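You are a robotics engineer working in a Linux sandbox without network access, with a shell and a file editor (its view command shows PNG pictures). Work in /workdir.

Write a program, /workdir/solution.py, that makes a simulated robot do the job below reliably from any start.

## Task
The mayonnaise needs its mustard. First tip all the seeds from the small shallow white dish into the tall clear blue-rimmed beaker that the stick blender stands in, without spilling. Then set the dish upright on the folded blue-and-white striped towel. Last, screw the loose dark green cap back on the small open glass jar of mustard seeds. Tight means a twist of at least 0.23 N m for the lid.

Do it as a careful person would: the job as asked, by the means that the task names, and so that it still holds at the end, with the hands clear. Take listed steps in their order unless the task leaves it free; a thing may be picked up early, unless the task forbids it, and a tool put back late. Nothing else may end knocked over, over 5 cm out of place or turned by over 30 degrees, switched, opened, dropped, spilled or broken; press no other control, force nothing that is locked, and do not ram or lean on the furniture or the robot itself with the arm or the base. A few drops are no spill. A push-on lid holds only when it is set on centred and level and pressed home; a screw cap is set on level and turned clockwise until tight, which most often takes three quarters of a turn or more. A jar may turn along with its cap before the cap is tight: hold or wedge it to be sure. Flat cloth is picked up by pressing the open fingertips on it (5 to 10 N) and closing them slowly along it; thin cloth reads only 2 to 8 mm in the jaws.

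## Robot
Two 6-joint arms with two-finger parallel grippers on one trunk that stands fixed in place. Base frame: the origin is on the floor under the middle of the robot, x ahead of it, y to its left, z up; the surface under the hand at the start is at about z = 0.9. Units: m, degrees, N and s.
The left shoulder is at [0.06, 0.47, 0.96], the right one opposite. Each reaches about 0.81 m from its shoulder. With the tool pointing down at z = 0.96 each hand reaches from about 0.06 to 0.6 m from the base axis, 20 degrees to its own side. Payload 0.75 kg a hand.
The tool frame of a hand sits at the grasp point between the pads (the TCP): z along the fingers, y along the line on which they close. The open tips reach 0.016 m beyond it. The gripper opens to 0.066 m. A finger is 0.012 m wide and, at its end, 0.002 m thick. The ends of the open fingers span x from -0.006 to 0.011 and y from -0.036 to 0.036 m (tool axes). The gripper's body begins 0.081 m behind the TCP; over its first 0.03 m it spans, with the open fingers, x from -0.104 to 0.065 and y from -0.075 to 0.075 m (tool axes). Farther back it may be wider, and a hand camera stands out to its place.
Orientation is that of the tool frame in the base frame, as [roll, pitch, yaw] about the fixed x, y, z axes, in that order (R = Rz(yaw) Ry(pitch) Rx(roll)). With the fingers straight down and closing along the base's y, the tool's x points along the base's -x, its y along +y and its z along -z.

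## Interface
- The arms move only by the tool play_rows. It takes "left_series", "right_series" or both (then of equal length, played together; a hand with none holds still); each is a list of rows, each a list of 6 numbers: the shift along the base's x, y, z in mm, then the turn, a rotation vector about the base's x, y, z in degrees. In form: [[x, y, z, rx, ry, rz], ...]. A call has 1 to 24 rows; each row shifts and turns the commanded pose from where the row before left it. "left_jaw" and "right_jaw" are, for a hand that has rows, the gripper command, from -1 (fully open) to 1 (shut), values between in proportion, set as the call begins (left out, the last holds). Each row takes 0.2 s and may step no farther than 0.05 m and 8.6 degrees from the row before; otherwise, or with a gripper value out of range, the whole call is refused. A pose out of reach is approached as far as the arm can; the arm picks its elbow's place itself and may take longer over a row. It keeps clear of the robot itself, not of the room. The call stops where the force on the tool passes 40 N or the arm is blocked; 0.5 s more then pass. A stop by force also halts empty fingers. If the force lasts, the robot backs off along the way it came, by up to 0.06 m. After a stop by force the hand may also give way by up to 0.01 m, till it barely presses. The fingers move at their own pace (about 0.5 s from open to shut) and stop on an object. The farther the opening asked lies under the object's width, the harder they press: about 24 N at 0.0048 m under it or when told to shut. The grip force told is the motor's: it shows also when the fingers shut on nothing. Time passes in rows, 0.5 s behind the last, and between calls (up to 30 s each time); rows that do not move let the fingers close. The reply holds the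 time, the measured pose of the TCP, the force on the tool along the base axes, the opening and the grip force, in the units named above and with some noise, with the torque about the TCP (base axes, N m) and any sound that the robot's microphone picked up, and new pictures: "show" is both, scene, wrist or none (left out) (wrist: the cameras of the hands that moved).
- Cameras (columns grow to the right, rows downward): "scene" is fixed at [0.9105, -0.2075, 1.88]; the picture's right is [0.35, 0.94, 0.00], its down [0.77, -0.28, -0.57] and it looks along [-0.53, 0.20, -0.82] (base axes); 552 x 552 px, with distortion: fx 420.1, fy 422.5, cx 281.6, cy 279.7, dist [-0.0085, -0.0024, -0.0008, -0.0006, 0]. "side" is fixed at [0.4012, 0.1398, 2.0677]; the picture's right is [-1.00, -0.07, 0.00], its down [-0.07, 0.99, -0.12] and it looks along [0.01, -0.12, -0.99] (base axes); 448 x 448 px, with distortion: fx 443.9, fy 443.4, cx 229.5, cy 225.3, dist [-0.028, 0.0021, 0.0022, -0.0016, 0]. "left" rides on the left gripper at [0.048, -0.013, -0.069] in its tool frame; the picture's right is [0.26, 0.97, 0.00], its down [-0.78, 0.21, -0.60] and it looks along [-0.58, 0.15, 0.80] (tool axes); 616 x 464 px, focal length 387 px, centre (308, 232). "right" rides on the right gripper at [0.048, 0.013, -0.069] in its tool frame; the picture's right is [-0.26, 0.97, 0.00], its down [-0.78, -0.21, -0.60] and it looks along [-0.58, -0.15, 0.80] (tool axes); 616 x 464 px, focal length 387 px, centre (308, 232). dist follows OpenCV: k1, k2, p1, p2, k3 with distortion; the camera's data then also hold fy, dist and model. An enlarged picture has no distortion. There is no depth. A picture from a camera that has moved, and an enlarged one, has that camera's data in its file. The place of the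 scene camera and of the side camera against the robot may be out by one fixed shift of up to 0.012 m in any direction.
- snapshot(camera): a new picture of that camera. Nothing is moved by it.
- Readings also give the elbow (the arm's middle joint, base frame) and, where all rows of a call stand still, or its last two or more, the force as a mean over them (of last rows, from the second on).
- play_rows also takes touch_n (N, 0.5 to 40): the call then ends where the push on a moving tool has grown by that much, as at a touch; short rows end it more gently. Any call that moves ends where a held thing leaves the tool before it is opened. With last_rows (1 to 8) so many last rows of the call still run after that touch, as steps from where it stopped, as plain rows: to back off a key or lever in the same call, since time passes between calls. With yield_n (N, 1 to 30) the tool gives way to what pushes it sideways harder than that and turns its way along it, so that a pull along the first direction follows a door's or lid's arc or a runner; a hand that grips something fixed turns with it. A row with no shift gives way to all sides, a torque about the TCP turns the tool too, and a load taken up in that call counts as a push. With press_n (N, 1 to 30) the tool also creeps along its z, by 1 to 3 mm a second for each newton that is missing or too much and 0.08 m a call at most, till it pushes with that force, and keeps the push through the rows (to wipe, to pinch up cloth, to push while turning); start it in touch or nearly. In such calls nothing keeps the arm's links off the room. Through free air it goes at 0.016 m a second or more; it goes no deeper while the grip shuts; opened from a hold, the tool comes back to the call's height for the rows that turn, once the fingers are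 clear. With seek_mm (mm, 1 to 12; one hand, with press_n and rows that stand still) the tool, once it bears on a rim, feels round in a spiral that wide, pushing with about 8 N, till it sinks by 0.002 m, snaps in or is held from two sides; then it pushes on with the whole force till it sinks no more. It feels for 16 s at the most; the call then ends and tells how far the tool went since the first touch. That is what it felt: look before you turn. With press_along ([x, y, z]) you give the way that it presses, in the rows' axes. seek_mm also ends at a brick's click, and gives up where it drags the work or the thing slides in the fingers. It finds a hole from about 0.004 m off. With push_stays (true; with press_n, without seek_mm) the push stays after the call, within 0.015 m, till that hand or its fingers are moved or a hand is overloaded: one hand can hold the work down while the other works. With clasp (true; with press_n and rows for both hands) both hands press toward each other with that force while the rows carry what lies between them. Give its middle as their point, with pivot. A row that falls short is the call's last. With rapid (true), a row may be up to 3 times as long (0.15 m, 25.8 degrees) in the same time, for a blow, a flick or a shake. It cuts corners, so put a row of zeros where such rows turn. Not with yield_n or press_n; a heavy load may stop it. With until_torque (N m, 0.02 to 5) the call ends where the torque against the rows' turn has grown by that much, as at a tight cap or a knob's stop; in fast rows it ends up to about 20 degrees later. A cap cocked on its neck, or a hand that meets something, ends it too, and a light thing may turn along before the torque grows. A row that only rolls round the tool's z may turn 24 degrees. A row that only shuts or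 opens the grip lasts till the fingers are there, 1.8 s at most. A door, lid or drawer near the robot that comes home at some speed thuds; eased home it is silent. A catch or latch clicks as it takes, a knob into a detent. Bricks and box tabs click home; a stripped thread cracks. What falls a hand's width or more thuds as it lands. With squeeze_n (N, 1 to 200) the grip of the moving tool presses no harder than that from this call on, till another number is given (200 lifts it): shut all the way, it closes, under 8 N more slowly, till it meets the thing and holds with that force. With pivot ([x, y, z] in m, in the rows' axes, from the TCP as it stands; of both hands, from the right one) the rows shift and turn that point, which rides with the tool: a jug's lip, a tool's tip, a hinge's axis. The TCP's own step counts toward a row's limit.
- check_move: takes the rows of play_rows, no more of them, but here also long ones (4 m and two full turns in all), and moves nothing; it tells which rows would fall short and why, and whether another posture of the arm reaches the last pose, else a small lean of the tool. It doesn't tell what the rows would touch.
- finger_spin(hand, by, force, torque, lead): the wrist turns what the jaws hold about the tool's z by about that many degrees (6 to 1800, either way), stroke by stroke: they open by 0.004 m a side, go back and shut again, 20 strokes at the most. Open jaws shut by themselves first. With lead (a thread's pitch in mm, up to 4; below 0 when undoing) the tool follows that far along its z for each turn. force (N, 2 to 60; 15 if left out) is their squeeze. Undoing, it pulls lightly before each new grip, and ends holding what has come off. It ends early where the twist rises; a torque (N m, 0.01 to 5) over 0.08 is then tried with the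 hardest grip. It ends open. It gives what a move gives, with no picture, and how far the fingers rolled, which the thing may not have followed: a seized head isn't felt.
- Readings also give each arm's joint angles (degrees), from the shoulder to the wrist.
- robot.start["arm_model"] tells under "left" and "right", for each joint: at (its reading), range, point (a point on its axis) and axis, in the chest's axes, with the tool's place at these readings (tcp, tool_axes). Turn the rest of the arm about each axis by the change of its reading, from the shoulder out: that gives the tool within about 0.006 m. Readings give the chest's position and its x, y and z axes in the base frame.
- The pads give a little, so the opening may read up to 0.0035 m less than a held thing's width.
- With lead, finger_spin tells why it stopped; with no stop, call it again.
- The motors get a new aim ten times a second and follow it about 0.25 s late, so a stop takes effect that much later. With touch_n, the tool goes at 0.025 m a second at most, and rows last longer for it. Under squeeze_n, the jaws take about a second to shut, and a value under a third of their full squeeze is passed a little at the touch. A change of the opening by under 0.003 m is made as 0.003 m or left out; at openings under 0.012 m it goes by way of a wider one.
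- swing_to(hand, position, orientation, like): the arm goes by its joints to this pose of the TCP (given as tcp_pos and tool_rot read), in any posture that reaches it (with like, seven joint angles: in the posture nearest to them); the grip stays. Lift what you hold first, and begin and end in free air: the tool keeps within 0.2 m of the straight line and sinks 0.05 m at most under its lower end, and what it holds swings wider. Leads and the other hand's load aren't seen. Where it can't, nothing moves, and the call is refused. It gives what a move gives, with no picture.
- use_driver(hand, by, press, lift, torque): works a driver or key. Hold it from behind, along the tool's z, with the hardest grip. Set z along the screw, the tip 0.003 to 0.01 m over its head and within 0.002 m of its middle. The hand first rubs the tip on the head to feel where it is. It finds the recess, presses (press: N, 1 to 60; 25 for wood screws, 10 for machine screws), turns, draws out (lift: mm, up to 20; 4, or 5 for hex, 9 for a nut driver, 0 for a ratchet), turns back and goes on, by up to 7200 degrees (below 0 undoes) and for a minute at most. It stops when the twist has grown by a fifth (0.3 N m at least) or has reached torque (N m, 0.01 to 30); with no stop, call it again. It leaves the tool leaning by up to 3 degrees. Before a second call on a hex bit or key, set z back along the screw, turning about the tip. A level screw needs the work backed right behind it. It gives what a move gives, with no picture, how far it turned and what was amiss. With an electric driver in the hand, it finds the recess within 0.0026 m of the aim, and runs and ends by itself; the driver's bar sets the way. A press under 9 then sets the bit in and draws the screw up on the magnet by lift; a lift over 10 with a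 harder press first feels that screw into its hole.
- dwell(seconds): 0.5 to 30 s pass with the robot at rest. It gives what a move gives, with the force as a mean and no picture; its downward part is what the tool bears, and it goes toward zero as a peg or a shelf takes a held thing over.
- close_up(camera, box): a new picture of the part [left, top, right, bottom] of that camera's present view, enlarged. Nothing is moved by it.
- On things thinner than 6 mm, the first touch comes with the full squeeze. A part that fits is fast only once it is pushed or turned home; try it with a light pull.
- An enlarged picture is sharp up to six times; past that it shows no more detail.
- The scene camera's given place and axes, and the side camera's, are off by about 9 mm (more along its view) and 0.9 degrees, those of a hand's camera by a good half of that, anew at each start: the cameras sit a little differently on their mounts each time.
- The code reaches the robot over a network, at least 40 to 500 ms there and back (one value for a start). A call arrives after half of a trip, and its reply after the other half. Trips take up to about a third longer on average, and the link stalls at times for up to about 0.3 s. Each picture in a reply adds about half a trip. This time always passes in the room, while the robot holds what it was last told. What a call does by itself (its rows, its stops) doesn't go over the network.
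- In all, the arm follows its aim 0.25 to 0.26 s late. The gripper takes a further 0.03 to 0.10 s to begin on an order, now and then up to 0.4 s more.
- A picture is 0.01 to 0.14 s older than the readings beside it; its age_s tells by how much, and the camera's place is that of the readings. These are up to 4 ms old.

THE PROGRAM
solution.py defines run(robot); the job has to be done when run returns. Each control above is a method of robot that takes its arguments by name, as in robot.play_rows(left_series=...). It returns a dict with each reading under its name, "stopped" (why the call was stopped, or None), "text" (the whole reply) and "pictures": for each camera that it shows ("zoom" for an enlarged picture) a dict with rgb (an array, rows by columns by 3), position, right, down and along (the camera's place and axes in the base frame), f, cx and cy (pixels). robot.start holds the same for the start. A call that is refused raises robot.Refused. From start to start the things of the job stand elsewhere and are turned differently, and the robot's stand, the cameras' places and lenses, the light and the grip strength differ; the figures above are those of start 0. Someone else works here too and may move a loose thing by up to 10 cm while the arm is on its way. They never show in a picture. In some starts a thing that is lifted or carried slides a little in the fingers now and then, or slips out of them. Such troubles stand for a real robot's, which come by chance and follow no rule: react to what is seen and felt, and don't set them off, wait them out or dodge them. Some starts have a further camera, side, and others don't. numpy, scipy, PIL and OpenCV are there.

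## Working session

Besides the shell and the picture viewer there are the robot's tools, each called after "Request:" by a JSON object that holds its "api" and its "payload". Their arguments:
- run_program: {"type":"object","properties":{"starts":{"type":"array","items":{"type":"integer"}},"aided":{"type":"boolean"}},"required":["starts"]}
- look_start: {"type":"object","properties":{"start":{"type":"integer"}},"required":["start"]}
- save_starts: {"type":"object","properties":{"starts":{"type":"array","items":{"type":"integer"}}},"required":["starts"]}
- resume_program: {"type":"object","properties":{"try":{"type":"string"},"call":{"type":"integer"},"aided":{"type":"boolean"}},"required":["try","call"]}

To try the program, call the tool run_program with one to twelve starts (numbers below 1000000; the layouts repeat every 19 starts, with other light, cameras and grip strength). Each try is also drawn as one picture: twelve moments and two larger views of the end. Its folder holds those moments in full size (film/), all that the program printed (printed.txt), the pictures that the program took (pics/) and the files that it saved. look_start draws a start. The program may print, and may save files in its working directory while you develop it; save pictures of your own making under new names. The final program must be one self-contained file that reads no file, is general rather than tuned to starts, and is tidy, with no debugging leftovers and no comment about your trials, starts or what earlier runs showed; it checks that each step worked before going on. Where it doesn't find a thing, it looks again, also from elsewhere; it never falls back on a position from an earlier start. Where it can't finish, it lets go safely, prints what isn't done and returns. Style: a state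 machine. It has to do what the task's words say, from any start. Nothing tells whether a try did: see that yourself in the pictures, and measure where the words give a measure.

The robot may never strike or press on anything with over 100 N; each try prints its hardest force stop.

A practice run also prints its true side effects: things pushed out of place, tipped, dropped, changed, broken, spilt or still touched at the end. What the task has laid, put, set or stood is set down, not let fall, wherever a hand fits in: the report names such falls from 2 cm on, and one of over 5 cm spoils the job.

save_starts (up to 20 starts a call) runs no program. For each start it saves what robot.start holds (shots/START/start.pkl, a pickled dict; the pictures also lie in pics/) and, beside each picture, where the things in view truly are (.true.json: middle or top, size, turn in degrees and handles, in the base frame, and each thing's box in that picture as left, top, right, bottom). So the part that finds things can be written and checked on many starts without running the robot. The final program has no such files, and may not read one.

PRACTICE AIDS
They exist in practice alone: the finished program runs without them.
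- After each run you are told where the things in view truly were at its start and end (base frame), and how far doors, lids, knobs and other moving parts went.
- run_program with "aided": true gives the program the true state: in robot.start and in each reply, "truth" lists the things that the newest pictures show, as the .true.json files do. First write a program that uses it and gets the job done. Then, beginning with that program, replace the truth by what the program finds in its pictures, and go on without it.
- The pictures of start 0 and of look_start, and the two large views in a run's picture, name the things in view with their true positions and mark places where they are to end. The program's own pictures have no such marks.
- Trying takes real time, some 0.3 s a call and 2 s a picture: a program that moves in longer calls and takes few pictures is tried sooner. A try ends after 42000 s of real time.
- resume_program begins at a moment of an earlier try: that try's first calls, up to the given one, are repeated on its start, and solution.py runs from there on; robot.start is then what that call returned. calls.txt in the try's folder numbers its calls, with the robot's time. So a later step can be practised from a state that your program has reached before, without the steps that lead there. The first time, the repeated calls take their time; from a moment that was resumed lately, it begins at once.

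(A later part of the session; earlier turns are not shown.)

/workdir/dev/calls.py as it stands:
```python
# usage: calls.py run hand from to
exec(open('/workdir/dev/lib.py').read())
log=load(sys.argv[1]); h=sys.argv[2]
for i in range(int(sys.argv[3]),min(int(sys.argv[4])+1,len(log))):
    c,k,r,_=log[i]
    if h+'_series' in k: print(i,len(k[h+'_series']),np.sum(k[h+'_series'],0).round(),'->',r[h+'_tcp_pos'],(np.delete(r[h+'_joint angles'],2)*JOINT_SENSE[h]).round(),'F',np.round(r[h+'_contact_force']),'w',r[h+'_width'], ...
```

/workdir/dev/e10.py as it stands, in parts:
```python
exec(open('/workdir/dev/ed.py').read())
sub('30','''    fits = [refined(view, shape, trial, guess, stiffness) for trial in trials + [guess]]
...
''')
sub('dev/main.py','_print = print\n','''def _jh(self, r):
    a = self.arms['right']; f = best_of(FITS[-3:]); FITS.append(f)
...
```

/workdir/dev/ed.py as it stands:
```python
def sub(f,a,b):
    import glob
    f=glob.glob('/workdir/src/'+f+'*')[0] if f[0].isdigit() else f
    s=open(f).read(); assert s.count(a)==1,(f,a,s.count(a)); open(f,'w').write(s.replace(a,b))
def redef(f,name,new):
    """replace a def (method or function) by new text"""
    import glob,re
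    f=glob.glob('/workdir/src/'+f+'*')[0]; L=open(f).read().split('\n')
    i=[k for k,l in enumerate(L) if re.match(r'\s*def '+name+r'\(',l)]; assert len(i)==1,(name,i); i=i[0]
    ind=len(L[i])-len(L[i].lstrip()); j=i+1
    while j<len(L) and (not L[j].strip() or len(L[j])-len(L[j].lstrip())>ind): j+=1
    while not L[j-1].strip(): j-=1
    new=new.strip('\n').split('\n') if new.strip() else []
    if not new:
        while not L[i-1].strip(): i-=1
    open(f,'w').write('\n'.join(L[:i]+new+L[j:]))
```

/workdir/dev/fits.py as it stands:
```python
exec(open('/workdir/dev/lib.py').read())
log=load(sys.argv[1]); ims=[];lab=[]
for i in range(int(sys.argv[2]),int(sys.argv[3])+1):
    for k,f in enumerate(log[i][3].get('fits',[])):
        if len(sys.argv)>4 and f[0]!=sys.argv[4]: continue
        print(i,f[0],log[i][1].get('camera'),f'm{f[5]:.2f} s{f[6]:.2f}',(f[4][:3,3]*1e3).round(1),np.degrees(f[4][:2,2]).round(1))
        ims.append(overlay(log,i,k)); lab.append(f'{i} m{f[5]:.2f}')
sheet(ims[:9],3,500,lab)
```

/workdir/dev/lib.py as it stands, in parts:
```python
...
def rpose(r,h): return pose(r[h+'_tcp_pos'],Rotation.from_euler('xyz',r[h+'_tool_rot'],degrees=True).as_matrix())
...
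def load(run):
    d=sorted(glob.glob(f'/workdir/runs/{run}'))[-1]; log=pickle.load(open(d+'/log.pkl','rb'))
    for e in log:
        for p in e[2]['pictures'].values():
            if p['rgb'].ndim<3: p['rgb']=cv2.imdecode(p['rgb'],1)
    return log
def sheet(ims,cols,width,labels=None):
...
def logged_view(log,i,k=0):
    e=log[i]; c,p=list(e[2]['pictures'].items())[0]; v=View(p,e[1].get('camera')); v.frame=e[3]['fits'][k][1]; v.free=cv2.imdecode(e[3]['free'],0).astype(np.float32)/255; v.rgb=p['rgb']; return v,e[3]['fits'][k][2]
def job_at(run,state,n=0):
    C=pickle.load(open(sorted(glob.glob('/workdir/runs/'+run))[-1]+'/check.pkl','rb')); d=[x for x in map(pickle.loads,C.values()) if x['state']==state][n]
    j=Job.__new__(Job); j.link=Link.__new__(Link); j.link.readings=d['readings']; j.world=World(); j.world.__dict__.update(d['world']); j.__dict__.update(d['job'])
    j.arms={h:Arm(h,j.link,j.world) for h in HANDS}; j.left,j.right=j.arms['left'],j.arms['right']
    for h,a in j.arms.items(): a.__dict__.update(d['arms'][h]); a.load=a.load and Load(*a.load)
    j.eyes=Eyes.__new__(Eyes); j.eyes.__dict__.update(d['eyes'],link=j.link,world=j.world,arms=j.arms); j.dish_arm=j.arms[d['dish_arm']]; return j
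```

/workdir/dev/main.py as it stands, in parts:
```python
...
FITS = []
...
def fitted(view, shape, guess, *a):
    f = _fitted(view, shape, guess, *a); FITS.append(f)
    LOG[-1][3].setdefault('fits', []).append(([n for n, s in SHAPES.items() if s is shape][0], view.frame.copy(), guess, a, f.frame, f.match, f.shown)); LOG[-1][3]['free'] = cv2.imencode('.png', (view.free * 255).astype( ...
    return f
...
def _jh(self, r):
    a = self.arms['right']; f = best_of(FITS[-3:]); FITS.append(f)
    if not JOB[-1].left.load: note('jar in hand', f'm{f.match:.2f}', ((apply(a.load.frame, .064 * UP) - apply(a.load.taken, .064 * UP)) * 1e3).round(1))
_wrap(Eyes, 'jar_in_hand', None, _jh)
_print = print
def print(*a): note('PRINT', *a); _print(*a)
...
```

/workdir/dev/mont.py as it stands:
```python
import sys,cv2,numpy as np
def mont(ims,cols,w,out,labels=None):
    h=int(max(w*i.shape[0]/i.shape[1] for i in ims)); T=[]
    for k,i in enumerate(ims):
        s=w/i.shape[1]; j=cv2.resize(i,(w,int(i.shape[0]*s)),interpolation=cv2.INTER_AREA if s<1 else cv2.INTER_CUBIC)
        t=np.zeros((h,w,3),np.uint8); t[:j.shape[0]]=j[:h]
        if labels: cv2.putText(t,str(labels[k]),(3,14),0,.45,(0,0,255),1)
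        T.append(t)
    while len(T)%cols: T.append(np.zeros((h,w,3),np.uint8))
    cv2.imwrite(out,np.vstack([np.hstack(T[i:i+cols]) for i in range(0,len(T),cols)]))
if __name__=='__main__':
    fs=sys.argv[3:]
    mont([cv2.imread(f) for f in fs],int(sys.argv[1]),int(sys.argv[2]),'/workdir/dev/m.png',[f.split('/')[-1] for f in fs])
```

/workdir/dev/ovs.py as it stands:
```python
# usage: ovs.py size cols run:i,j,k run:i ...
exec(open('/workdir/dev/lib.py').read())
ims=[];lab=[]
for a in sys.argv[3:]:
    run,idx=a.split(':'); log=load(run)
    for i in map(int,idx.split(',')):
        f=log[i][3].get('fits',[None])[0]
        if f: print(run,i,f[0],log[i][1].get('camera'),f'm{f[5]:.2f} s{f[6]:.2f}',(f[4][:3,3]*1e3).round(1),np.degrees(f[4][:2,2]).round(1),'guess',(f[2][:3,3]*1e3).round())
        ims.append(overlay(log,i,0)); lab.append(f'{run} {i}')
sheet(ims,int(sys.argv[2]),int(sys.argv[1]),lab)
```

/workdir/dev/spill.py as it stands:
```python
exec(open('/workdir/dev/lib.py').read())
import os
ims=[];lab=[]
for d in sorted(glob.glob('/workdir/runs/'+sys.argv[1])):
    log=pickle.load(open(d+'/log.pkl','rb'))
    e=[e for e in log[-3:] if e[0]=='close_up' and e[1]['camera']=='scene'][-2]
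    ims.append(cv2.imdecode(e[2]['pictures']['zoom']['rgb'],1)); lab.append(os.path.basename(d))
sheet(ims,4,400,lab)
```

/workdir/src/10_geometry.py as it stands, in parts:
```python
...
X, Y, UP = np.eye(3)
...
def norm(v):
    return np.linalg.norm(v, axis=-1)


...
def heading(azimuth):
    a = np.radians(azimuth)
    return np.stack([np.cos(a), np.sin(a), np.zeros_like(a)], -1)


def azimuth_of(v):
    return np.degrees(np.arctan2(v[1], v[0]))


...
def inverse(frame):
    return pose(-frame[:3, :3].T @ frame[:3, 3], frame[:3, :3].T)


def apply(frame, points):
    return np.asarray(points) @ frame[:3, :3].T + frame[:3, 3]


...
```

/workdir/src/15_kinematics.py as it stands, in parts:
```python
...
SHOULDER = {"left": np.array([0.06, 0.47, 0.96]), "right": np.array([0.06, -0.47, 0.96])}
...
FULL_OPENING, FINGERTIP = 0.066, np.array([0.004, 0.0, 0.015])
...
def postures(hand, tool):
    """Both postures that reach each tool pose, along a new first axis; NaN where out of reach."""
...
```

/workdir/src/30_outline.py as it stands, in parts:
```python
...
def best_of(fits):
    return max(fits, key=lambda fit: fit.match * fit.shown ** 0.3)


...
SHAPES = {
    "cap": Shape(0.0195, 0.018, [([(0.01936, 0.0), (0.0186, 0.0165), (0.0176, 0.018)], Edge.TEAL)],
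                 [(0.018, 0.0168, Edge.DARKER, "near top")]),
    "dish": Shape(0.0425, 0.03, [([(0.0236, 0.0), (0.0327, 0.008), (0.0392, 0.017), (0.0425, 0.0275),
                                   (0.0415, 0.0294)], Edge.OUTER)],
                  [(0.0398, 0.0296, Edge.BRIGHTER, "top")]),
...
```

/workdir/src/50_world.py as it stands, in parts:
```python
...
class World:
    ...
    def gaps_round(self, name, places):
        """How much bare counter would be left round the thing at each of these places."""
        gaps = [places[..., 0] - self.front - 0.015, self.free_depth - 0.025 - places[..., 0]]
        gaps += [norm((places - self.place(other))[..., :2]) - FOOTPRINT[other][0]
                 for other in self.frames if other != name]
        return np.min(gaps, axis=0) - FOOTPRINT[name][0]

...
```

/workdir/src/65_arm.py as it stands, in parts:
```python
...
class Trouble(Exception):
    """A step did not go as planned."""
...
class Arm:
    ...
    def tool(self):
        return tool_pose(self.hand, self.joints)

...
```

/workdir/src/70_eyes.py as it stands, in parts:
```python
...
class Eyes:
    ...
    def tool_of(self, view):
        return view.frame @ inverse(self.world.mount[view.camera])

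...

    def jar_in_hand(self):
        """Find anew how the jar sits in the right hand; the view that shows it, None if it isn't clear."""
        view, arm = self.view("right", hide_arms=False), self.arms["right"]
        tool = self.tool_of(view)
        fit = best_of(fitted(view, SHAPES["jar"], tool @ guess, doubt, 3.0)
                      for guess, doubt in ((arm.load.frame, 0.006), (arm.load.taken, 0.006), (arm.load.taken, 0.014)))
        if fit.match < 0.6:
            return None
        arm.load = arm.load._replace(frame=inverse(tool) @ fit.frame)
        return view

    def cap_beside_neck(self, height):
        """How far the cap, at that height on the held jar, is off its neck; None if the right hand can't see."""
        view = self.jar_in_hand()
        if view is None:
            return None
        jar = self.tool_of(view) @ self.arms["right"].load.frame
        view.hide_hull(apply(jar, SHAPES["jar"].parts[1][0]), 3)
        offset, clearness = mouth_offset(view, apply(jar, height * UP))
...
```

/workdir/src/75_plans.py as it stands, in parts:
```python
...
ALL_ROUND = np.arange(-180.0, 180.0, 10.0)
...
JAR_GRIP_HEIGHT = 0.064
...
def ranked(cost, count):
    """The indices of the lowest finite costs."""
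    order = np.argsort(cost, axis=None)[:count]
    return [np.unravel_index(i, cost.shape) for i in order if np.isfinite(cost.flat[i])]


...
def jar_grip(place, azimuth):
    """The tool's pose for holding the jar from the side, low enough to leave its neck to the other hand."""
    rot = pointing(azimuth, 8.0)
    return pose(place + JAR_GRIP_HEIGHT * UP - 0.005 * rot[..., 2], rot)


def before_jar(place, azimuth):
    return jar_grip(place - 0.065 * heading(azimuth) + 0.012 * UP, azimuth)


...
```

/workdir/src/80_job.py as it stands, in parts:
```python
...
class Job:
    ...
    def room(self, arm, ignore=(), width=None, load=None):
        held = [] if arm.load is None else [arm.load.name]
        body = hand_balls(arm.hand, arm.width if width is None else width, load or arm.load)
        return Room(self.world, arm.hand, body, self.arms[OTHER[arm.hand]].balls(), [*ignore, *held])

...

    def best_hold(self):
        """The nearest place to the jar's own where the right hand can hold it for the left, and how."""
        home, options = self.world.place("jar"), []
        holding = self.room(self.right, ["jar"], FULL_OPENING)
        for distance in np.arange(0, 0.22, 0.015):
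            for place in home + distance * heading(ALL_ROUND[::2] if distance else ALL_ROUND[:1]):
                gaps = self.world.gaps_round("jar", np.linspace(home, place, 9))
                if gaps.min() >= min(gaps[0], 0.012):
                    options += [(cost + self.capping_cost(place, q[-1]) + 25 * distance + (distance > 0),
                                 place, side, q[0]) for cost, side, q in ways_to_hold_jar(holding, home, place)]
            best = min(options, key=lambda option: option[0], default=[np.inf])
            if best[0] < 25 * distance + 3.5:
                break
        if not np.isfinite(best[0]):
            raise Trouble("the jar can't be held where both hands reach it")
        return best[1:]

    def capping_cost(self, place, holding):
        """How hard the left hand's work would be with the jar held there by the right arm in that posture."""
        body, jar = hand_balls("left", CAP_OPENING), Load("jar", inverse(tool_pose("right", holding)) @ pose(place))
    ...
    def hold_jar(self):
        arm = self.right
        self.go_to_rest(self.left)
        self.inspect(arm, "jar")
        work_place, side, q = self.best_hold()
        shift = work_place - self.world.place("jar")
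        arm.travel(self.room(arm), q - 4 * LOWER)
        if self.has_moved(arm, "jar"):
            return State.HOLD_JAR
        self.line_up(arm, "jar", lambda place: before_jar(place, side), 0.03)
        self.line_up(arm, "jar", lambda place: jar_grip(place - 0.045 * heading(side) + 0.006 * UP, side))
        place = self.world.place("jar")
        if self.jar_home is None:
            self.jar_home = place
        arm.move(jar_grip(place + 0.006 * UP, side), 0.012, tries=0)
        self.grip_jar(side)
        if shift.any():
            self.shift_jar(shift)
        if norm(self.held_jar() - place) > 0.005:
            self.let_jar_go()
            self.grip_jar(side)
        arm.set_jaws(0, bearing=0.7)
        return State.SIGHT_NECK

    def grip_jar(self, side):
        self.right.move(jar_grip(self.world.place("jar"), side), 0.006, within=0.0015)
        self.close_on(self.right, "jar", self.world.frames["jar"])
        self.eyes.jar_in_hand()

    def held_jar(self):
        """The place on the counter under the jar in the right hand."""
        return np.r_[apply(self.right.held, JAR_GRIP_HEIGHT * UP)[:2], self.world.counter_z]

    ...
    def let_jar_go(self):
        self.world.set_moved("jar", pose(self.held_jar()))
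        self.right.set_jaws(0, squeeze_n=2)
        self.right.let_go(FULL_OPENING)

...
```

```bash
cd /workdir; python - <<'E' 2>&1 | tail -40
exec(open('/workdir/dev/lib.py').read())
log=load('029_start50')
idx=[i for i,(c,k,r,_) in enumerate(log) if c=='snapshot' and k['camera']=='scene' and i>70]
print(idx)
sheet([log[i][2]['pictures']['scene']['rgb'][130:380,160:460] for i in idx[:8]],4,400,idx[:8])
E
python dev/calls.py 029_start50 right 79 160 | cut -c1-150
```

```text
[79, 115, 159, 257, 260, 283, 287, 296, 297, 299]
80 20 [ 65. 436. -97.  31.  -3.  -9.] -> [0.3642, -0.0376, 1.056] [50. 16. 73. 14. 65. 59.] F [-13. -16.  -8.] w 0.066 
82 12 [-33. 112.  51.  34. -36.  11.] -> [0.3345, 0.0823, 1.0868] [62. 16. 88. 38.  9. 16.] F [13. 18.  0.] w 0.066 
84 15 [   3. -101.  -90.  -28.  -24.  -37.] -> [0.3388, -0.0252, 1.0093] [ 77.  21. 108.  75. -63. -46.] F [0. 2. 5.] w 0.066 
85 5 [ 2. -2. 19.  2. -1.  0.] -> [0.3403, -0.025, 1.0098] [ 77.  21. 108.  75. -63. -47.] F [ 2. 11. -6.] w 0.066 
86 5 [-0. -1.  4.  0. -0.  0.] -> [0.3402, -0.0251, 1.0107] [ 77.  21. 108.  75. -63. -47.] F [ 1.  5. -8.] w 0.066 
88 6 [ -3.   9. -38.  -2.   1.  -0.] -> [0.3376, -0.0219, 0.9887] [ 77.  24. 108.  74. -64. -44.] F [ -2. -14.   5.] w 0.066 
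89 5 [-1.  2. -6. -1.  0.  0.] -> [0.3372, -0.02, 0.9837] [ 77.  25. 108.  74. -64. -44.] F [ -2. -13.   3.] w 0.066 
91 6 [24.  3. -8. -1.  1. -0.] -> [0.3586, -0.0162, 0.9733] [ 75.  27. 105.  73. -61. -44.] F [ -6. -15.   4.] w 0.066 
92 5 [ 0.  1.  1.  0. -0.  0.] -> [0.3594, -0.0156, 0.9739] [ 74.  27. 105.  73. -61. -45.] F [ -5. -14.   2.] w 0.066 
94 8 [44. 12.  1. -0. -0.  0.] -> [0.4026, -0.0037, 0.9751] [ 69.  30.  99.  70. -57. -46.] F [ -7. -14.   3.] w 0.066 
95 5 [ 1. -0. -6.  0.  0. -0.] -> [0.4041, -0.0022, 0.9683] [ 69.  31.  98.  70. -57. -46.] F [ -5. -13.   5.] w 0.066 
96 6 [-2. -0.  6.  0. -0.  0.] -> [0.4042, -0.002, 0.9686] [ 69.  31.  98.  70. -57. -46.] F [-1. -1. -1.] w 0.0418 
97 6 [ 0.  0.  0.  0. -0. -0.] -> [0.4042, -0.002, 0.9687] [ 69.  31.  98.  70. -57. -46.] F [-1. -1. -1.] w 0.0449 
98 6 [-0. -0.  0.  0.  0. -0.] -> [0.4042, -0.002, 0.9688] [ 69.  31.  98.  70. -57. -46.] F [-1. -2.  0.] w 0.0408 
100 5 [ 0.  0. 17.  1. -0. -0.] -> [0.4043, -0.0024, 0.9691] [ 69.  31.  98.  71. -57. -47.] F [ -0.  -2. -10.] w 0.0408 
101 5 [-0. -0.  6.  1. -0.  0.] -> [0.4041, -0.002, 0.9729] [ 69.  31.  98.  71. -56. -47.] F [  2.   9. -10.] w 0.0408 
102 14 [-54.  91. -13.  -1.   0.  -0.] -> [0.3517, 0.087, 0.9794] [ 78.  42.  76.  83. -62. -61.] F [ -3. -22.   2.] w 0.0408 
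103 6 [ -0.   2. -10.   0.  -0.  -0.] -> [0.3511, 0.0885, 0.9705] [ 79.  43.  75.  83. -63. -60.] F [ -4. -18.   4.] w 0.0408 
104 6 [ 1. -2.  6.  0.  0. -0.] -> [0.3513, 0.0884, 0.9704] [ 79.  43.  75.  83. -63. -60.] F [-2. -5. -2.] w 0.0418 
105 6 [ 0. -0. -0. -0.  0. -0.] -> [0.3513, 0.0896, 0.971] [ 79.  43.  75.  83. -62. -60.] F [-1. -5. -0.] w 0.0656 
106 6 [12. -6.  5.  0.  0.  1.] -> [0.3626, 0.0847, 0.9653] [ 77.  43.  76.  82. -61. -59.] F [ 4. 21. -5.] w 0.0656 
107 5 [-0. -1.  4.  0.  0.  0.] -> [0.3629, 0.0852, 0.9669] [ 77.  43.  76.  82. -60. -59.] F [ 4. 22. -7.] w 0.0656 
108 5 [-3. -1.  2.  0.  0. -0.] -> [0.3611, 0.083, 0.9686] [ 77.  43.  76.  82. -61. -59.] F [ 4. 15. -7.] w 0.0656 
109 5 [  4.   3. -14.  -1.   0.   0.] -> [0.3621, 0.0831, 0.9694] [ 77.  43.  76.  82. -61. -59.] F [ -5. -13.  -0.] w 0.0656 
110 6 [-1. -1.  7.  0. -0.  0.] -> [0.3622, 0.084, 0.9712] [ 77.  43.  76.  82. -61. -60.] F [-1. -3. -2.] w 0.0411 
111 6 [-0.  1.  1.  0. -0. -0.] -> [0.3622, 0.0842, 0.9721] [ 77.  43.  76.  82. -61. -59.] F [-2. -9. -3.] w 0.0428 
112 6 [-0.  0.  1.  0. -0. -0.] -> [0.3622, 0.0843, 0.9726] [ 77.  43.  76.  82. -61. -59.] F [ 0. -2. -1.] w 0.0384 
114 6 [ 0.  0. -6. -0.  0. -0.] -> [0.362, 0.0842, 0.9729] [ 77.  43.  76.  82. -61. -59.] F [-2. -6.  0.] w 0.0384 
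119 4 [0. 0. 0. 0. 0. 0.] -> [0.3619, 0.0845, 0.973] [ 77.  43.  76.  82. -61. -59.] F [-1. -4. -0.] w 0.0384 
120 6 [-0. -0.  6.  1. -0. -0.] -> [0.3619, 0.0845, 0.9734] [ 77.  43.  76.  82. -61. -59.] F [-0. -4. -3.] w 0.0585 
121 9 [-63. -19.  17.   1.   0.   0.] -> [0.3, 0.0696, 0.986] [ 84.  37.  84.  84. -67. -57.] F [ 4. 20. -7.] w 0.0585 
122 13 [119. -41. 183.  13.   0.  31.] -> [0.4224, 0.0354, 1.1698] [ 57.  14.  86.  56. -11. -38.] F [11. 17. -1.] w 0.0585 
124 21 [-158. -450.  -10.  -53.   53.  -39.] -> [0.2939, -0.4724, 1.1633] [ -0. -20.  91.  -0. 110.   1.] F [12.  1. 10.] w 0.0585 
125 6 [ 4.  1. -2.  0.  0.  0.] -> [0.2941, -0.4724, 1.1632] [ -0. -20.  91.  -0. 110.   1.] F [2. 1. 2.] w 0.066 
126 23 [  22.  513. -100.   30.   -1.   -0.] -> [0.3141, 0.038, 1.0584] [59. 26. 59. 13. 71. 62.] F [-11. -20.  -7.] w 0.066 
128 15 [ 34.   7.  39.  22. -53.  13.] -> [0.3516, 0.0523, 1.0796] [61. 13. 92.  3.  8. 29.] F [12. 18.  2.] w 0.066 
130 11 [-22. -22. -56.  -1. -20.   2.] -> [0.3193, 0.0154, 1.0243] [ 62.  14. 118.   1. -39.  -1.] F [1. 0. 6.] w 0.066 
131 6 [ 2.  3. -4. -0.  1.  1.] -> [0.3193, 0.0166, 1.0154] [ 62.  14. 118.  -1. -39.   1.] F [ -6. -10.   1.] w 0.066 
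133 7 [ -1.   2. -40.  -4.   1.   0.] -> [0.3204, 0.0194, 0.9777] [ 61.  19. 118.  -3. -39.   1.] F [-2. -1.  6.] w 0.066 
135 6 [ 8. 21. -5.  0.  1. -0.] -> [0.3287, 0.0368, 0.9686] [ 62.  22. 114.  -2. -38.   1.] F [ -7. -14.   4.] w 0.066 
136 5 [ 1.  1.  2.  0. -0.  0.] -> [0.3293, 0.0382, 0.9697] [ 62.  22. 114.  -2. -38.   1.] F [ -7. -14.   1.] w 0.066 
138 7 [22. 39.  1.  0.  0. -0.] -> [0.3511, 0.0775, 0.9715] [ 62.  28. 102.  -1. -32.   1.] F [ -7. -16.   2.] w 0.066 
139 5 [  1.  -3. -11.  -1.  -1.   0.] -> [0.3514, 0.0776, 0.9663] [ 62.  29. 102.  -1. -34.   1.] F [1. 4. 7.] w 0.066 
140 5 [-0. -1. -3. -1.  0.  0.] -> [0.3514, 0.0773, 0.9638] [ 62.  29. 102.  -2. -34.   2.] F [-0.  1.  4.] w 0.066 
141 6 [-0.  1. 12.  1. -1.  0.] -> [0.3513, 0.0772, 0.9635] [ 62.  29. 102.  -2. -34.   2.] F [ 0.  0. -1.] w 0.0422 
142 6 [-0. -0. -0. -0. -0.  0.] -> [0.3514, 0.0772, 0.9635] [ 62.  29. 102.  -2. -34.   2.] F [ 0. -0. -0.] w 0.0449 
143 6 [ 0. -0.  0.  0.  0.  0.] -> [0.3514, 0.0772, 0.9635] [ 62.  29. 102.  -2. -34.   2.] F [ 0. -0. -1.] w 0.0411 
145 5 [ 0.  0. 18.  1. -0. -0.] -> [0.3512, 0.0768, 0.9637] [ 62.  29. 102.  -3. -33.   2.] F [ 2.  4. -8.] w 0.0411 
146 5 [ 1. -0.  7.  1. -0. -0.] -> [0.3526, 0.0763, 0.9643] [ 62.  29. 102.  -2. -32.   2.] F [  1.   2. -11.] w 0.0411 
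147 5 [-1.  0.  7.  1. -1.  0.] -> [0.3518, 0.0773, 0.9712] [ 62.  28. 102.  -2. -33.   2.] F [  2.   5. -11.] w 0.0411 
148 5 [  9.  13. -18.  -2.   1.  -0.] -> [0.3575, 0.0885, 0.9787] [ 62.  30.  99.  -3. -31.   2.] F [-10. -15.   1.] w 0.0411 
149 7 [  2.   2. -15.  -0.   1.  -0.] -> [0.3599, 0.0905, 0.9634] [ 62.  32.  98.  -2. -32.   2.] F [ -9. -14.   4.] w 0.0411 
150 6 [-2. -1.  6.  0. -0.  0.] -> [0.36, 0.0906, 0.9635] [ 62.  32.  98.  -2. -32.   2.] F [-2. -3. -1.] w 0.0418 
151 6 [ 0.  0.  0. -0. -0.  0.] -> [0.3601, 0.0907, 0.9632] [ 62.  32.  98.  -2. -32.   2.] F [-1. -3.  0.] w 0.066 
152 4 [-4. -4.  8.  0. -0. -0.] -> [0.3582, 0.0895, 0.9603] [ 62.  32.  99.  -2. -32.   2.] F [10. 16. -7.] w 0.066 
153 5 [-1. -2.  4.  0. -0. -0.] -> [0.3569, 0.0871, 0.964] [ 62.  31.  99.  -2. -32.   2.] F [ 9. 16. -8.] w 0.066 
154 6 [ 2.  1. -7. -1.  0. -0.] -> [0.3575, 0.0867, 0.9659] [ 62.  31. 100.  -1. -32.   1.] F [ 5.  8. -0.] w 0.0422 
155 6 [-0. -0.  0.  0. -0. -0.] -> [0.3573, 0.0866, 0.9655] [ 62.  31. 100.  -2. -32.   2.] F [ 4.  8. -3.] w 0.0452 
156 6 [ 0. -0. -0. -0.  0.  0.] -> [0.3572, 0.0865, 0.9656] [ 62.  31. 100.  -2. -32.   2.] F [ 4.  6. -0.] w 0.0418 
158 6 [ 0.  0. -6. -1.  0.  0.] -> [0.3571, 0.0864, 0.9656] [ 62.  31. 100.  -2. -32.   2.] F [ 3.  5. -1.] w 0.0418 
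```

View /workdir/dev/m.png

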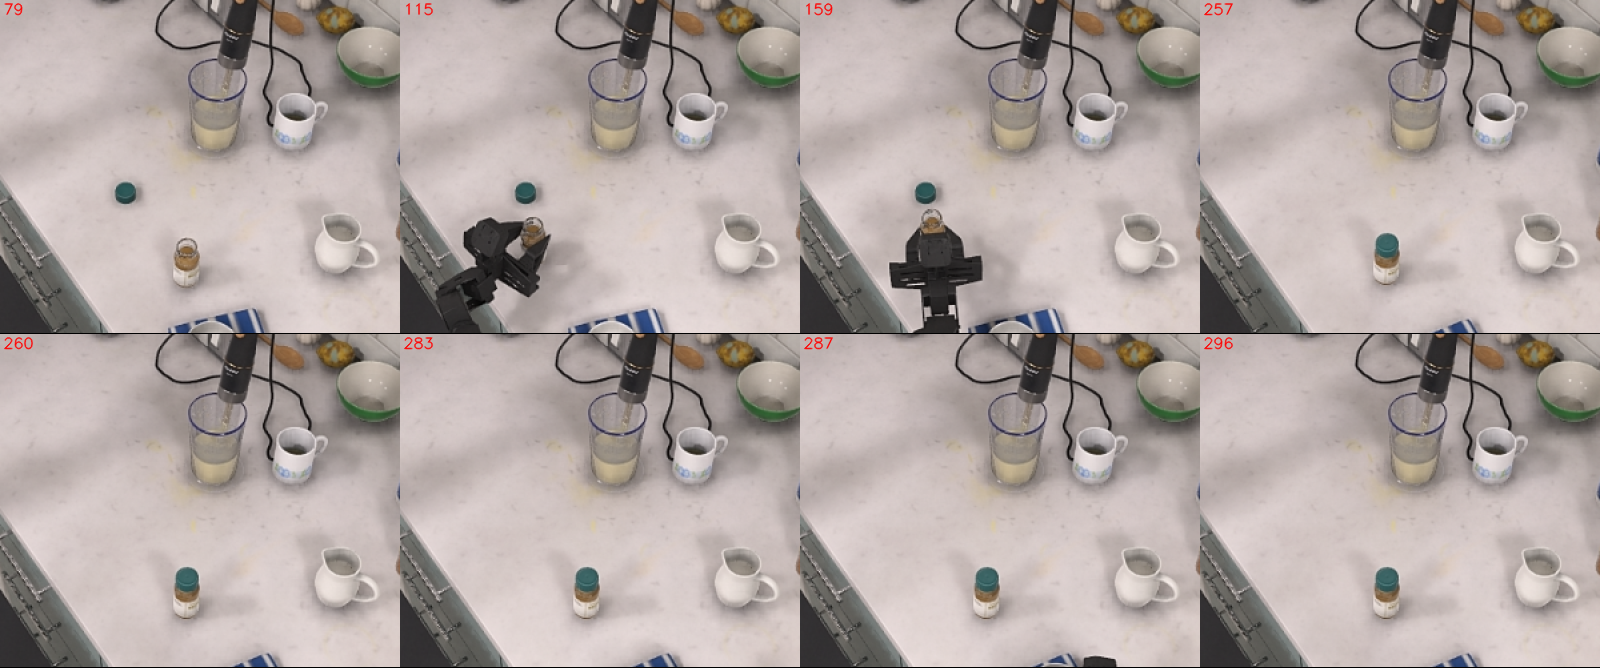

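```bash
cd /workdir; python dev/calls.py 029_start50 right 243 256 | cut -c1-150; grep -h "jar in hand" runs/02[1-49]_*/notes.txt | cut -d']' -f2,3 | cut -c14- | tr '\n' ';' | cut -c1-2500; echo; sed -n '/^def ways_to_hold_jar/,/^def way_to_screw/p;/^def jar_grip/,/^def ways_to_hold/p' src/75_plans.py | head -90; sed -n '/^def fitted(/,$p' src/30_outline.py; python dev/ovs.py 460 3 029_start50:99,113,144
```

```text
245 5 [-0. -1. 24.  1. -1. -0.] -> [0.3605, 0.083, 0.9672] [ 61.  30. 100.  -1. -31.   1.] F [  4.   6. -11.] w 0.0415 
246 5 [-0. -0.  4.  0. -0.  0.] -> [0.3598, 0.0833, 0.971] [ 61.  30. 100.  -1. -30.   1.] F [  6.   7. -10.] w 0.0415 
247 14 [ 44. -96.  -8.  -1.  -0.  -0.] -> [0.4031, -0.0104, 0.9719] [ 49.  22. 113. -22. -38.  16.] F [12. 15. -9.] w 0.0415 
248 5 [  2.   1. -25.  -1.   1.  -0.] -> [0.4052, -0.0114, 0.9717] [ 49.  23. 113. -21. -40.  15.] F [2. 4. 6.] w 0.0415 
249 6 [ -4.   2. -10.  -1.   0.   1.] -> [0.4023, -0.0099, 0.9657] [ 49.  23. 113. -21. -40.  15.] F [-0. -1.  6.] w 0.0415 
250 5 [ 3.  2.  2.  0.  0. -1.] -> [0.4039, -0.0099, 0.9648] [ 49.  23. 113. -20. -40.  15.] F [-6. -9.  7.] w 0.0415 
251 6 [-0. -2.  6.  0. -0. -0.] -> [0.4041, -0.0097, 0.9643] [ 49.  23. 113. -20. -39.  15.] F [-1. -0.  0.] w 0.0422 
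252 6 [ 0.  0.  0. -0.  0. -0.] -> [0.4042, -0.0096, 0.9643] [ 49.  23. 113. -20. -39.  15.] F [ 0. -1.  0.] w 0.066 
253 9 [-32. -58.  16.   0.  -0.   0.] -> [0.373, -0.0653, 0.9724] [ 46.  14. 127. -22. -43.  15.] F [ 9. 12. -8.] w 0.066 
254 8 [100. -91.  21. -15.   7. -22.] -> [0.4706, -0.1577, 0.9871] [ 36.   7. 119. -17. -10.  11.] F [  1.  -2. -10.] w 0.066 
256 17 [-208. -241.  164.   -4.   49.  -37.] -> [0.2948, -0.477, 1.1643] [  0. -20.  90.  -3. 110.   3.] F [  1.   2. -10.] w 0.066 
m0.88 [-0.6  0.7 -0.8];m0.82 [-0.3  1.8 -2. ];m0.92 [ 0.5  1.1 -0.1];m0.92 [ 0.8  1.2 -2.4];m0.92 [0.5 0.1 0.3];m0.94 [ 2.4  0.6 -7.7];m0.90 [1.4 1.2 0.1];m0.84 [ 2.1  0.6 -2.4];m0.90 [ 1.9  0.1 -2.7];m0.80 [-8.4 -5.8  9.6];m0.92 [  3.   -0.1 -13.5];m0.92 [ 3.1  0.5 -3.1];m0.93 [0.8 0.1 0.9];m0.90 [ 1.4  0.8 -3.8];m0.80 [ 1.5  0.7 -5.1];m0.87 [ 1.6  1.2 -1.9];m0.91 [ 1.9  1.6 -3. ];m0.91 [ 0.9  0.2 -1.4];m0.87 [-0.2  0.1  0.7];m0.90 [-0.6 -0.4 -4. ];m0.95 [-0.6  1.  -2. ];m0.90 [-1.2  0.6  0.4];m0.84 [-1.1 -0.7 -3.7];m0.81 [ 0.1 -2.2 -0.3];

def jar_grip(place, azimuth):
    """The tool's pose for holding the jar from the side, low enough to leave its neck to the other hand."""
    rot = pointing(azimuth, 8.0)
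    return pose(place + JAR_GRIP_HEIGHT * UP - 0.005 * rot[..., 2], rot)


def before_jar(place, azimuth):
    return jar_grip(place - 0.065 * heading(azimuth) + 0.012 * UP, azimuth)


def ways_to_hold_jar(room, place, work_place):
def ways_to_hold_jar(room, place, work_place):
    """The best sides from which to take and move the jar: the cost, the azimuth and the postures on the way."""
    azimuths = azimuth_of(place - SHOULDER[room.hand]) + np.arange(-45.0, 46, 7.5)
    tools = [before_jar(place, azimuths), jar_grip(place, azimuths), jar_grip(work_place, azimuths)]
    q = postures(room.hand, np.stack(tools, 1))
    q[np.abs(np.diff(q, axis=2)).max((2, 3)) > 40] = np.nan
    cost = room.cost(q).max(-1) + np.nan_to_num(np.abs(q[..., 1, 3])) / 100
    return [(cost[i], azimuths[i[1]], q[i]) for i in ranked(cost, 3)]


def cap_grip(frame, azimuth, ahead=0.0):
    """The tool's pose for holding the cap from above, the fingertips short of its lower edge."""
    rot = pointing(azimuth, 90.0)
    return frame @ pose(0.02 * UP - ahead * rot[..., 0], rot)


def way_to_screw(room, jar):
def fitted(view, shape, guess, doubt=0.02, lean=4.0):
    """The best pose of the shape within about doubt (m) and lean (degrees) of the guess."""
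    eye = view.frame[:3, 3]
    middle = apply(guess, shape.height * 0.7 * UP)
    scale = view.scale_at(middle)
    stride = max(1, int(round(scale * shape.radius / 30)))
    reach = int(np.clip(doubt * scale / stride, 4, 60))
    pad = 2 * reach + 1
    fields = {}
    for edge in np.unique(shape.outline(view, guess)[2]):
        layers = edge_field(view, edge, max(1.0, 0.0003 * scale))
        fields[edge] = [np.pad(blurred(f * view.free, stride)[::stride, ::stride], pad) for f in layers]
    sight = unit(middle - eye)
    sideways = unit(np.cross(sight, guess[:3, 2] + 1e-3 * X))
    depths = max(1, round(min(doubt / norm(middle - eye), 0.25) / 0.05))
    leans = 5.0 * np.arange(-int(lean / 4), int(lean / 4) + 1)
    candidates = []
    for depth, nod, roll in itertools.product(range(-depths, depths + 1), leans, leans):
        trial = turned_about(guess, middle, turn(nod * sideways + roll * sight))
        trial = shifted(trial, (middle - eye) * (1.05 ** depth - 1))
        points, normals, edges = shape.outline(view, trial)
        cells = np.round(view.project(apply(trial, points)) / stride).astype(int) + pad - reach
        score = np.zeros((pad, pad), np.float32)
        for (u, v), normal, edge in zip(cells.tolist(), normals.tolist(), edges.tolist()):
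            for layer, weight in zip(fields.get(edge, ()), edge_mix(edge, normal)):
                if 0 <= u <= layer.shape[1] - pad and 0 <= v <= layer.shape[0] - pad:
                    score += weight * layer[v:v + pad, u:u + pad]
        shift = (np.array(np.unravel_index(score.argmax(), score.shape))[::-1] - reach) * stride
        aside = (view.rays(view.project(middle) + shift) - sight) * norm(middle - eye) * 1.05 ** depth
        candidates.append((score.max() / len(points), depth, shifted(trial, aside)))
    candidates.sort(key=lambda candidate: -candidate[0])
    order = [depth for _, depth, _ in candidates]
    trials = [trial for i, (_, depth, trial) in enumerate(candidates) if i < 3 or i == order.index(depth)]
    stiffness = np.diag(np.array([doubt] * 3 + [lean] * 3) ** -2.0)
    return best_of(refined(view, shape, trial, guess, stiffness) for trial in trials + [guess])


def fitted_in_hand(view, shape, taken, pinch, play, rocking):
    """The best pose of a held shape. Since it was taken it can only have slid and swung between the fingers."""
    axes, lever = pinch[:3, :3].T, taken[:3, 3] - pinch[:3, 3]
    slides = np.hstack([axes, 0 * axes]) * np.c_[[0.002, play, 0.002]]
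    swings = np.hstack([np.radians(np.cross(axes, lever)), axes]) * np.c_[[rocking, 4.0, rocking]]
    sinking = np.r_[-0.005 * unit(taken[:3, 2] - axes[1] * (axes[1] @ taken[:3, 2])), 0, 0, 0]
    ways = np.vstack([slides, swings, sinking])
    stiffness = 4 * np.linalg.inv(ways.T @ ways)
    starts = [sunk * sinking + aside * slides[1] for sunk in range(4) for aside in (-1.5, 0, 1.5)]
    starts += [sinking + swung * swings[1] for swung in (-2.5, 2.5)]
    fits = [refined(view, shape, nudged(taken, start), taken, stiffness) for start in starts]

    def merit(fit):
        change = change_between(taken, fit.frame)
        return fit.match - 0.001 * change @ stiffness @ change

    return max(fits, key=merit)


def foot_at_height(view, fit, level, z):
    """Where the fitted thing stands if its foot is at height z and its axis shows truly at that level over it."""
    return view.at_height(view.project(apply(fit.frame, level * UP)), z + level) - level * UP


SHAPES = {
    "cap": Shape(0.0195, 0.018, [([(0.01936, 0.0), (0.0186, 0.0165), (0.0176, 0.018)], Edge.TEAL)],
                 [(0.018, 0.0168, Edge.DARKER, "near top")]),
    "dish": Shape(0.0425, 0.03, [([(0.0236, 0.0), (0.0327, 0.008), (0.0392, 0.017), (0.0425, 0.0275),
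                                   (0.0415, 0.0294)], Edge.OUTER)],
                  [(0.0398, 0.0296, Edge.BRIGHTER, "top")]),
    "jar": Shape(0.0215, 0.1, [([(0.0197, 0.0), (0.0216, 0.003), (0.0214, 0.073), (0.0194, 0.078)], Edge.OUTER),
                               ([(0.0175, 0.08), (0.0171, 0.0985), (0.0163, 0.0998)], Edge.OUTER)],
                 [(0.0211, 0.0039, Edge.AMBER, "near")], is_amber=True),
    "beaker": Shape(0.053, 0.154, lines=[(0.0519, 0.153, Edge.BLUE_LINE, "all")]),
}


029_start50 99 jar right m0.87 s0.37 [408.3  -8.  899.3] [0.  0.1] guess [412.  -8. 901.]
029_start50 113 jar right m0.76 s0.45 [369.4  74.3 903.7] [-0.4 -0.8] guess [371.  81. 901.]
029_start50 144 jar right m0.92 s0.37 [356.   76.2 897.6] [ 0.6 -0. ] guess [359.  79. 900.]
```

```bash
cd /workdir; python dev/fits.py 029_start50 99 99 | tail; grep -n "def best_of" -A6 src/30_outline.py; cat > dev/t_jarhand.py <<'E'
exec(open('/workdir/dev/lib.py').read())
from multiprocessing import Pool
def one(d):
    out=[]
    try: log=load(d.split('/')[-1])
    except Exception: return out
    for i,e in enumerate(log):
        F=e[3].get('fits',[])
        if len(F)==3 and F[0][0]=='jar' and e[1].get('camera')=='right' and tuple(F[2][3])==(0.014,3.0):
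            v,taken=logged_view(log,i,1); tool=rpose([x for x in log[:i+1] if 'right_tcp_pos' in x[2]][-1][2],'right')
            offs=[tool[:3,:3].T@(apply(f[4],.064*UP)-apply(taken,.064*UP))*1e3 for f in F]
            if np.ptp(offs,axis=0).max()>2.5: out.append(f'{d[-11:]} {i} '+' | '.join(f'm{f[5]:.2f} s{f[6]:.2f} {o.round(1)}' for f,o in zip(F,offs)))
            else: out.append('')
    return out
with Pool(8) as p: R=sum(p.map(one,sorted(glob.glob('/workdir/runs/02[1-49]_*')+glob.glob('/workdir/runs/018_*'))),[])
print(len(R)); print('\n'.join(r for r in R if r))
E
python dev/t_jarhand.py 2>&1 | tail -40
```

```text
99 jar right m0.87 s0.37 [408.3  -8.  899.3] [0.  0.1]
99 jar right m0.87 s0.37 [408.3  -8.  899.3] [0.  0.1]
99 jar right m0.80 s0.51 [422.6 -11.2 907.9] [1.  0.4]
125:def best_of(fits):
126-    return max(fits, key=lambda fit: fit.match * fit.shown ** 0.3)
127-
128-
129-def refined(view, shape, frame, prior, stiffness, reaches=(3.0, 2.0, 1.2, 0.7, 0.7)):
130-    """Pull the outline onto the edges nearby; reaches are in millimetres at the thing."""
131-    millimetre = view.scale_at(apply(frame, shape.height * 0.7 * UP)) / 1000
69
024_start16 156 m0.83 s0.35 [ 0.2  0.7 -1.1] | m0.79 s0.39 [-3.5  0.5  2.5] | m0.83 s0.39 [-3.7  0.5  2.7]
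024_start16 161 m0.82 s0.39 [-2.9  0.7  2.5] | m0.84 s0.35 [ 0.2  0.7 -1.1] | m0.84 s0.35 [ 0.1  0.7 -1.1]
024_start40 107 m0.93 s0.28 [ 4.  -0.   0.5] | m0.93 s0.28 [ 4.  -0.   0.5] | m0.92 s0.29 [0.5 0.1 0.3]
024_start40 140 m0.80 s0.40 [-2.4 -3.8  9.5] | m0.88 s0.29 [0.8 0.1 0.2] | m0.79 s0.47 [-12.7  -3.4   8.6]
024_start40 145 m0.75 s0.47 [-12.6  -3.2   8.5] | m0.92 s0.29 [0.5 0.  0.2] | m0.92 s0.29 [0.6 0.  0.2]
029_start50 99 m0.87 s0.37 [ 2.   0.9 -3.1] | m0.87 s0.37 [ 2.   0.9 -3.1] | m0.80 s0.51 [-8.4 -5.9  9.6]
029_start50 113 m0.76 s0.45 [-2.4 -6.2 -4.1] | m0.76 s0.45 [-2.4 -6.2 -4.1] | m0.92 s0.32 [  2.8   0.2 -13.5]
029_start51 219 m0.79 s0.38 [ 3.2  0.6 -4.9] | m0.81 s0.39 [ 0.7  0.8 -5.4] | m0.77 s0.39 [ 0.6  0.8 -5.4]
029_start53 145 m0.88 s0.30 [ 0.8  1.5 -3. ] | m0.88 s0.30 [ 1.2  1.6 -3.1] | m0.86 s0.33 [-2.9  1.5 -3.4]
029_start56 102 m0.90 s0.37 [-0.5 -0.4 -4.1] | m0.90 s0.37 [-0.5 -0.4 -4.1] | m0.86 s0.36 [-1.6 -0.2 -0. ]
029_start56 136 m0.89 s0.37 [-1.  -0.5 -4.1] | m0.85 s0.43 [-6.  -2.   0.7] | m0.85 s0.44 [-6.3 -2.   0.8]
029_start56 145 m0.90 s0.43 [-4.9 -1.8  0.4] | m0.89 s0.40 [-3.1 -1.7 -2. ] | m0.85 s0.44 [-5.8 -1.9  0.6]
029_start58 196 m0.80 s0.32 [-1.2 -2.2 -0.2] | m0.79 s0.32 [-1.1 -2.2 -0.3] | m0.87 s0.25 [16.4 -3.1  2.5]
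029_start58 200 m0.85 s0.24 [16.6 -3.1  2.5] | m0.81 s0.32 [-1.2 -2.2 -0.2] | m0.82 s0.31 [-1.2 -2.2 -0.2]
```

```bash
cd /workdir; python - <<'E'
exec(open('dev/ed.py').read())
redef('70','jar_in_hand','''
    def jar_in_hand(self):
        """Find anew how the jar sits in the right hand; the view that shows it, None if it isn't clear."""
        view, arm = self.view("right", hide_arms=False), self.arms["right"]
        tool = self.tool_of(view)

        def merit(fit):
            """The jar may sit deeper in the fingers or less deep, but hardly higher or to one side."""
            off = apply(inverse(tool) @ fit.frame, JAR_GRIP_HEIGHT * UP) - apply(arm.load.taken, JAR_GRIP_HEIGHT * UP)
            return fit.match - np.abs(off) @ [6, 15, 0]

        guesses = (arm.load.frame, 0.006), (arm.load.taken, 0.006), (arm.load.taken, 0.014)
        best = max((fitted(view, SHAPES["jar"], tool @ guess, doubt, 3.0) for guess, doubt in guesses), key=merit)
        if best.match < 0.6:
            return None
        arm.load = arm.load._replace(frame=inverse(tool) @ best.frame)
        return view
''')
redef('75','ways_to_hold_jar','''
def ways_to_hold_jar(room, place, work_place, home):
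    """The best sides from which to take the jar, move it and bring it home: the cost, the azimuth and the postures."""
    azimuths = azimuth_of(home - SHOULDER[room.hand]) + np.arange(-45.0, 46, 7.5)
    grips = [jar_grip(stop, azimuths) for stop in (place, work_place, home)]
    q = postures(room.hand, np.stack([before_jar(place, azimuths), *grips, before_jar(home, azimuths)], 1))
    q[np.abs(np.diff(q, axis=2)).max((2, 3)) > 40] = np.nan
    cost = room.cost(q).max(-1) + np.nan_to_num(np.abs(q[..., 1, 3])) / 100
    return [(cost[i], azimuths[i[1]], q[i]) for i in ranked(cost, 3)]
''')
redef('80','best_hold','''
    def best_hold(self):
        """The nearest place to the jar's own where the right hand can hold it for the left, and how."""
        here, options = self.world.place("jar"), []
        home = here if self.jar_home is None else self.jar_home
        holding = self.room(self.right, ["jar"], FULL_OPENING)
        for distance in np.arange(0, 0.22, 0.015):
            for place in here + distance * heading(ALL_ROUND[::2] if distance else ALL_ROUND[:1]):
                gaps = self.world.gaps_round("jar", np.linspace(here, place, 9))
                if gaps.min() >= min(gaps[0], 0.012):
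                    options += [(cost + self.capping_cost(place, q[2]) + 25 * distance + (distance > 0),
                                 place, side, q[0]) for cost, side, q in ways_to_hold_jar(holding, here, place, home)]
            best = min(options, key=lambda option: option[0], default=[np.inf])
            if best[0] < 25 * distance + 3.5:
                break
        if not np.isfinite(best[0]):
            raise Trouble("the jar can't be held where both hands reach it")
        return best[1:]
''')
sub('80','''        if norm(self.held_jar() - place) > 0.005:
            self.let_jar_go()
            self.grip_jar(side)
''','''        for allowed in (0.005, 0.007):
            if norm((self.held_jar() - self.world.place("jar"))[:2]) > allowed:
                self.let_jar_go()
                self.grip_jar(side)
''')
s=open('dev/main.py').read()
s=s.replace("f = best_of(FITS[-3:]); FITS.append(f)","f = max(FITS[-3:], key=lambda f: f.match); FITS.append(f)")
open('dev/main.py','w').write(s)
E
cat > dev/t_hold.py <<'E'
exec(open('/workdir/dev/lib.py').read())
import time
for n in (0,1):
    j=job_at('029_start50','HOLD_JAR',n); t=time.time(); print(j.world.place('jar'),j.jar_home,j.best_hold(),time.time()-t)
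E
python dev/t_hold.py 2>&1 | tail; python dev/spill.py '029*'
```

```text
[ 0.41   -0.0069  0.9012] None (array([0.3575, 0.084 , 0.9012]), np.float64(22.918240435388626), array([ 73.935 ,  20.8729, 114.4771,  65.8349, -57.5328, -40.3527])) 1.049013376235962
[0.3566 0.0773 0.9004] [ 0.4111 -0.0081  0.9004] (array([0.3641, 0.0902, 0.9004]), np.float64(15.259586348794677), array([ 85.4109,  36.2904,  86.3067,  86.0762, -69.0075, -58.0776])) 1.4847090244293213
```

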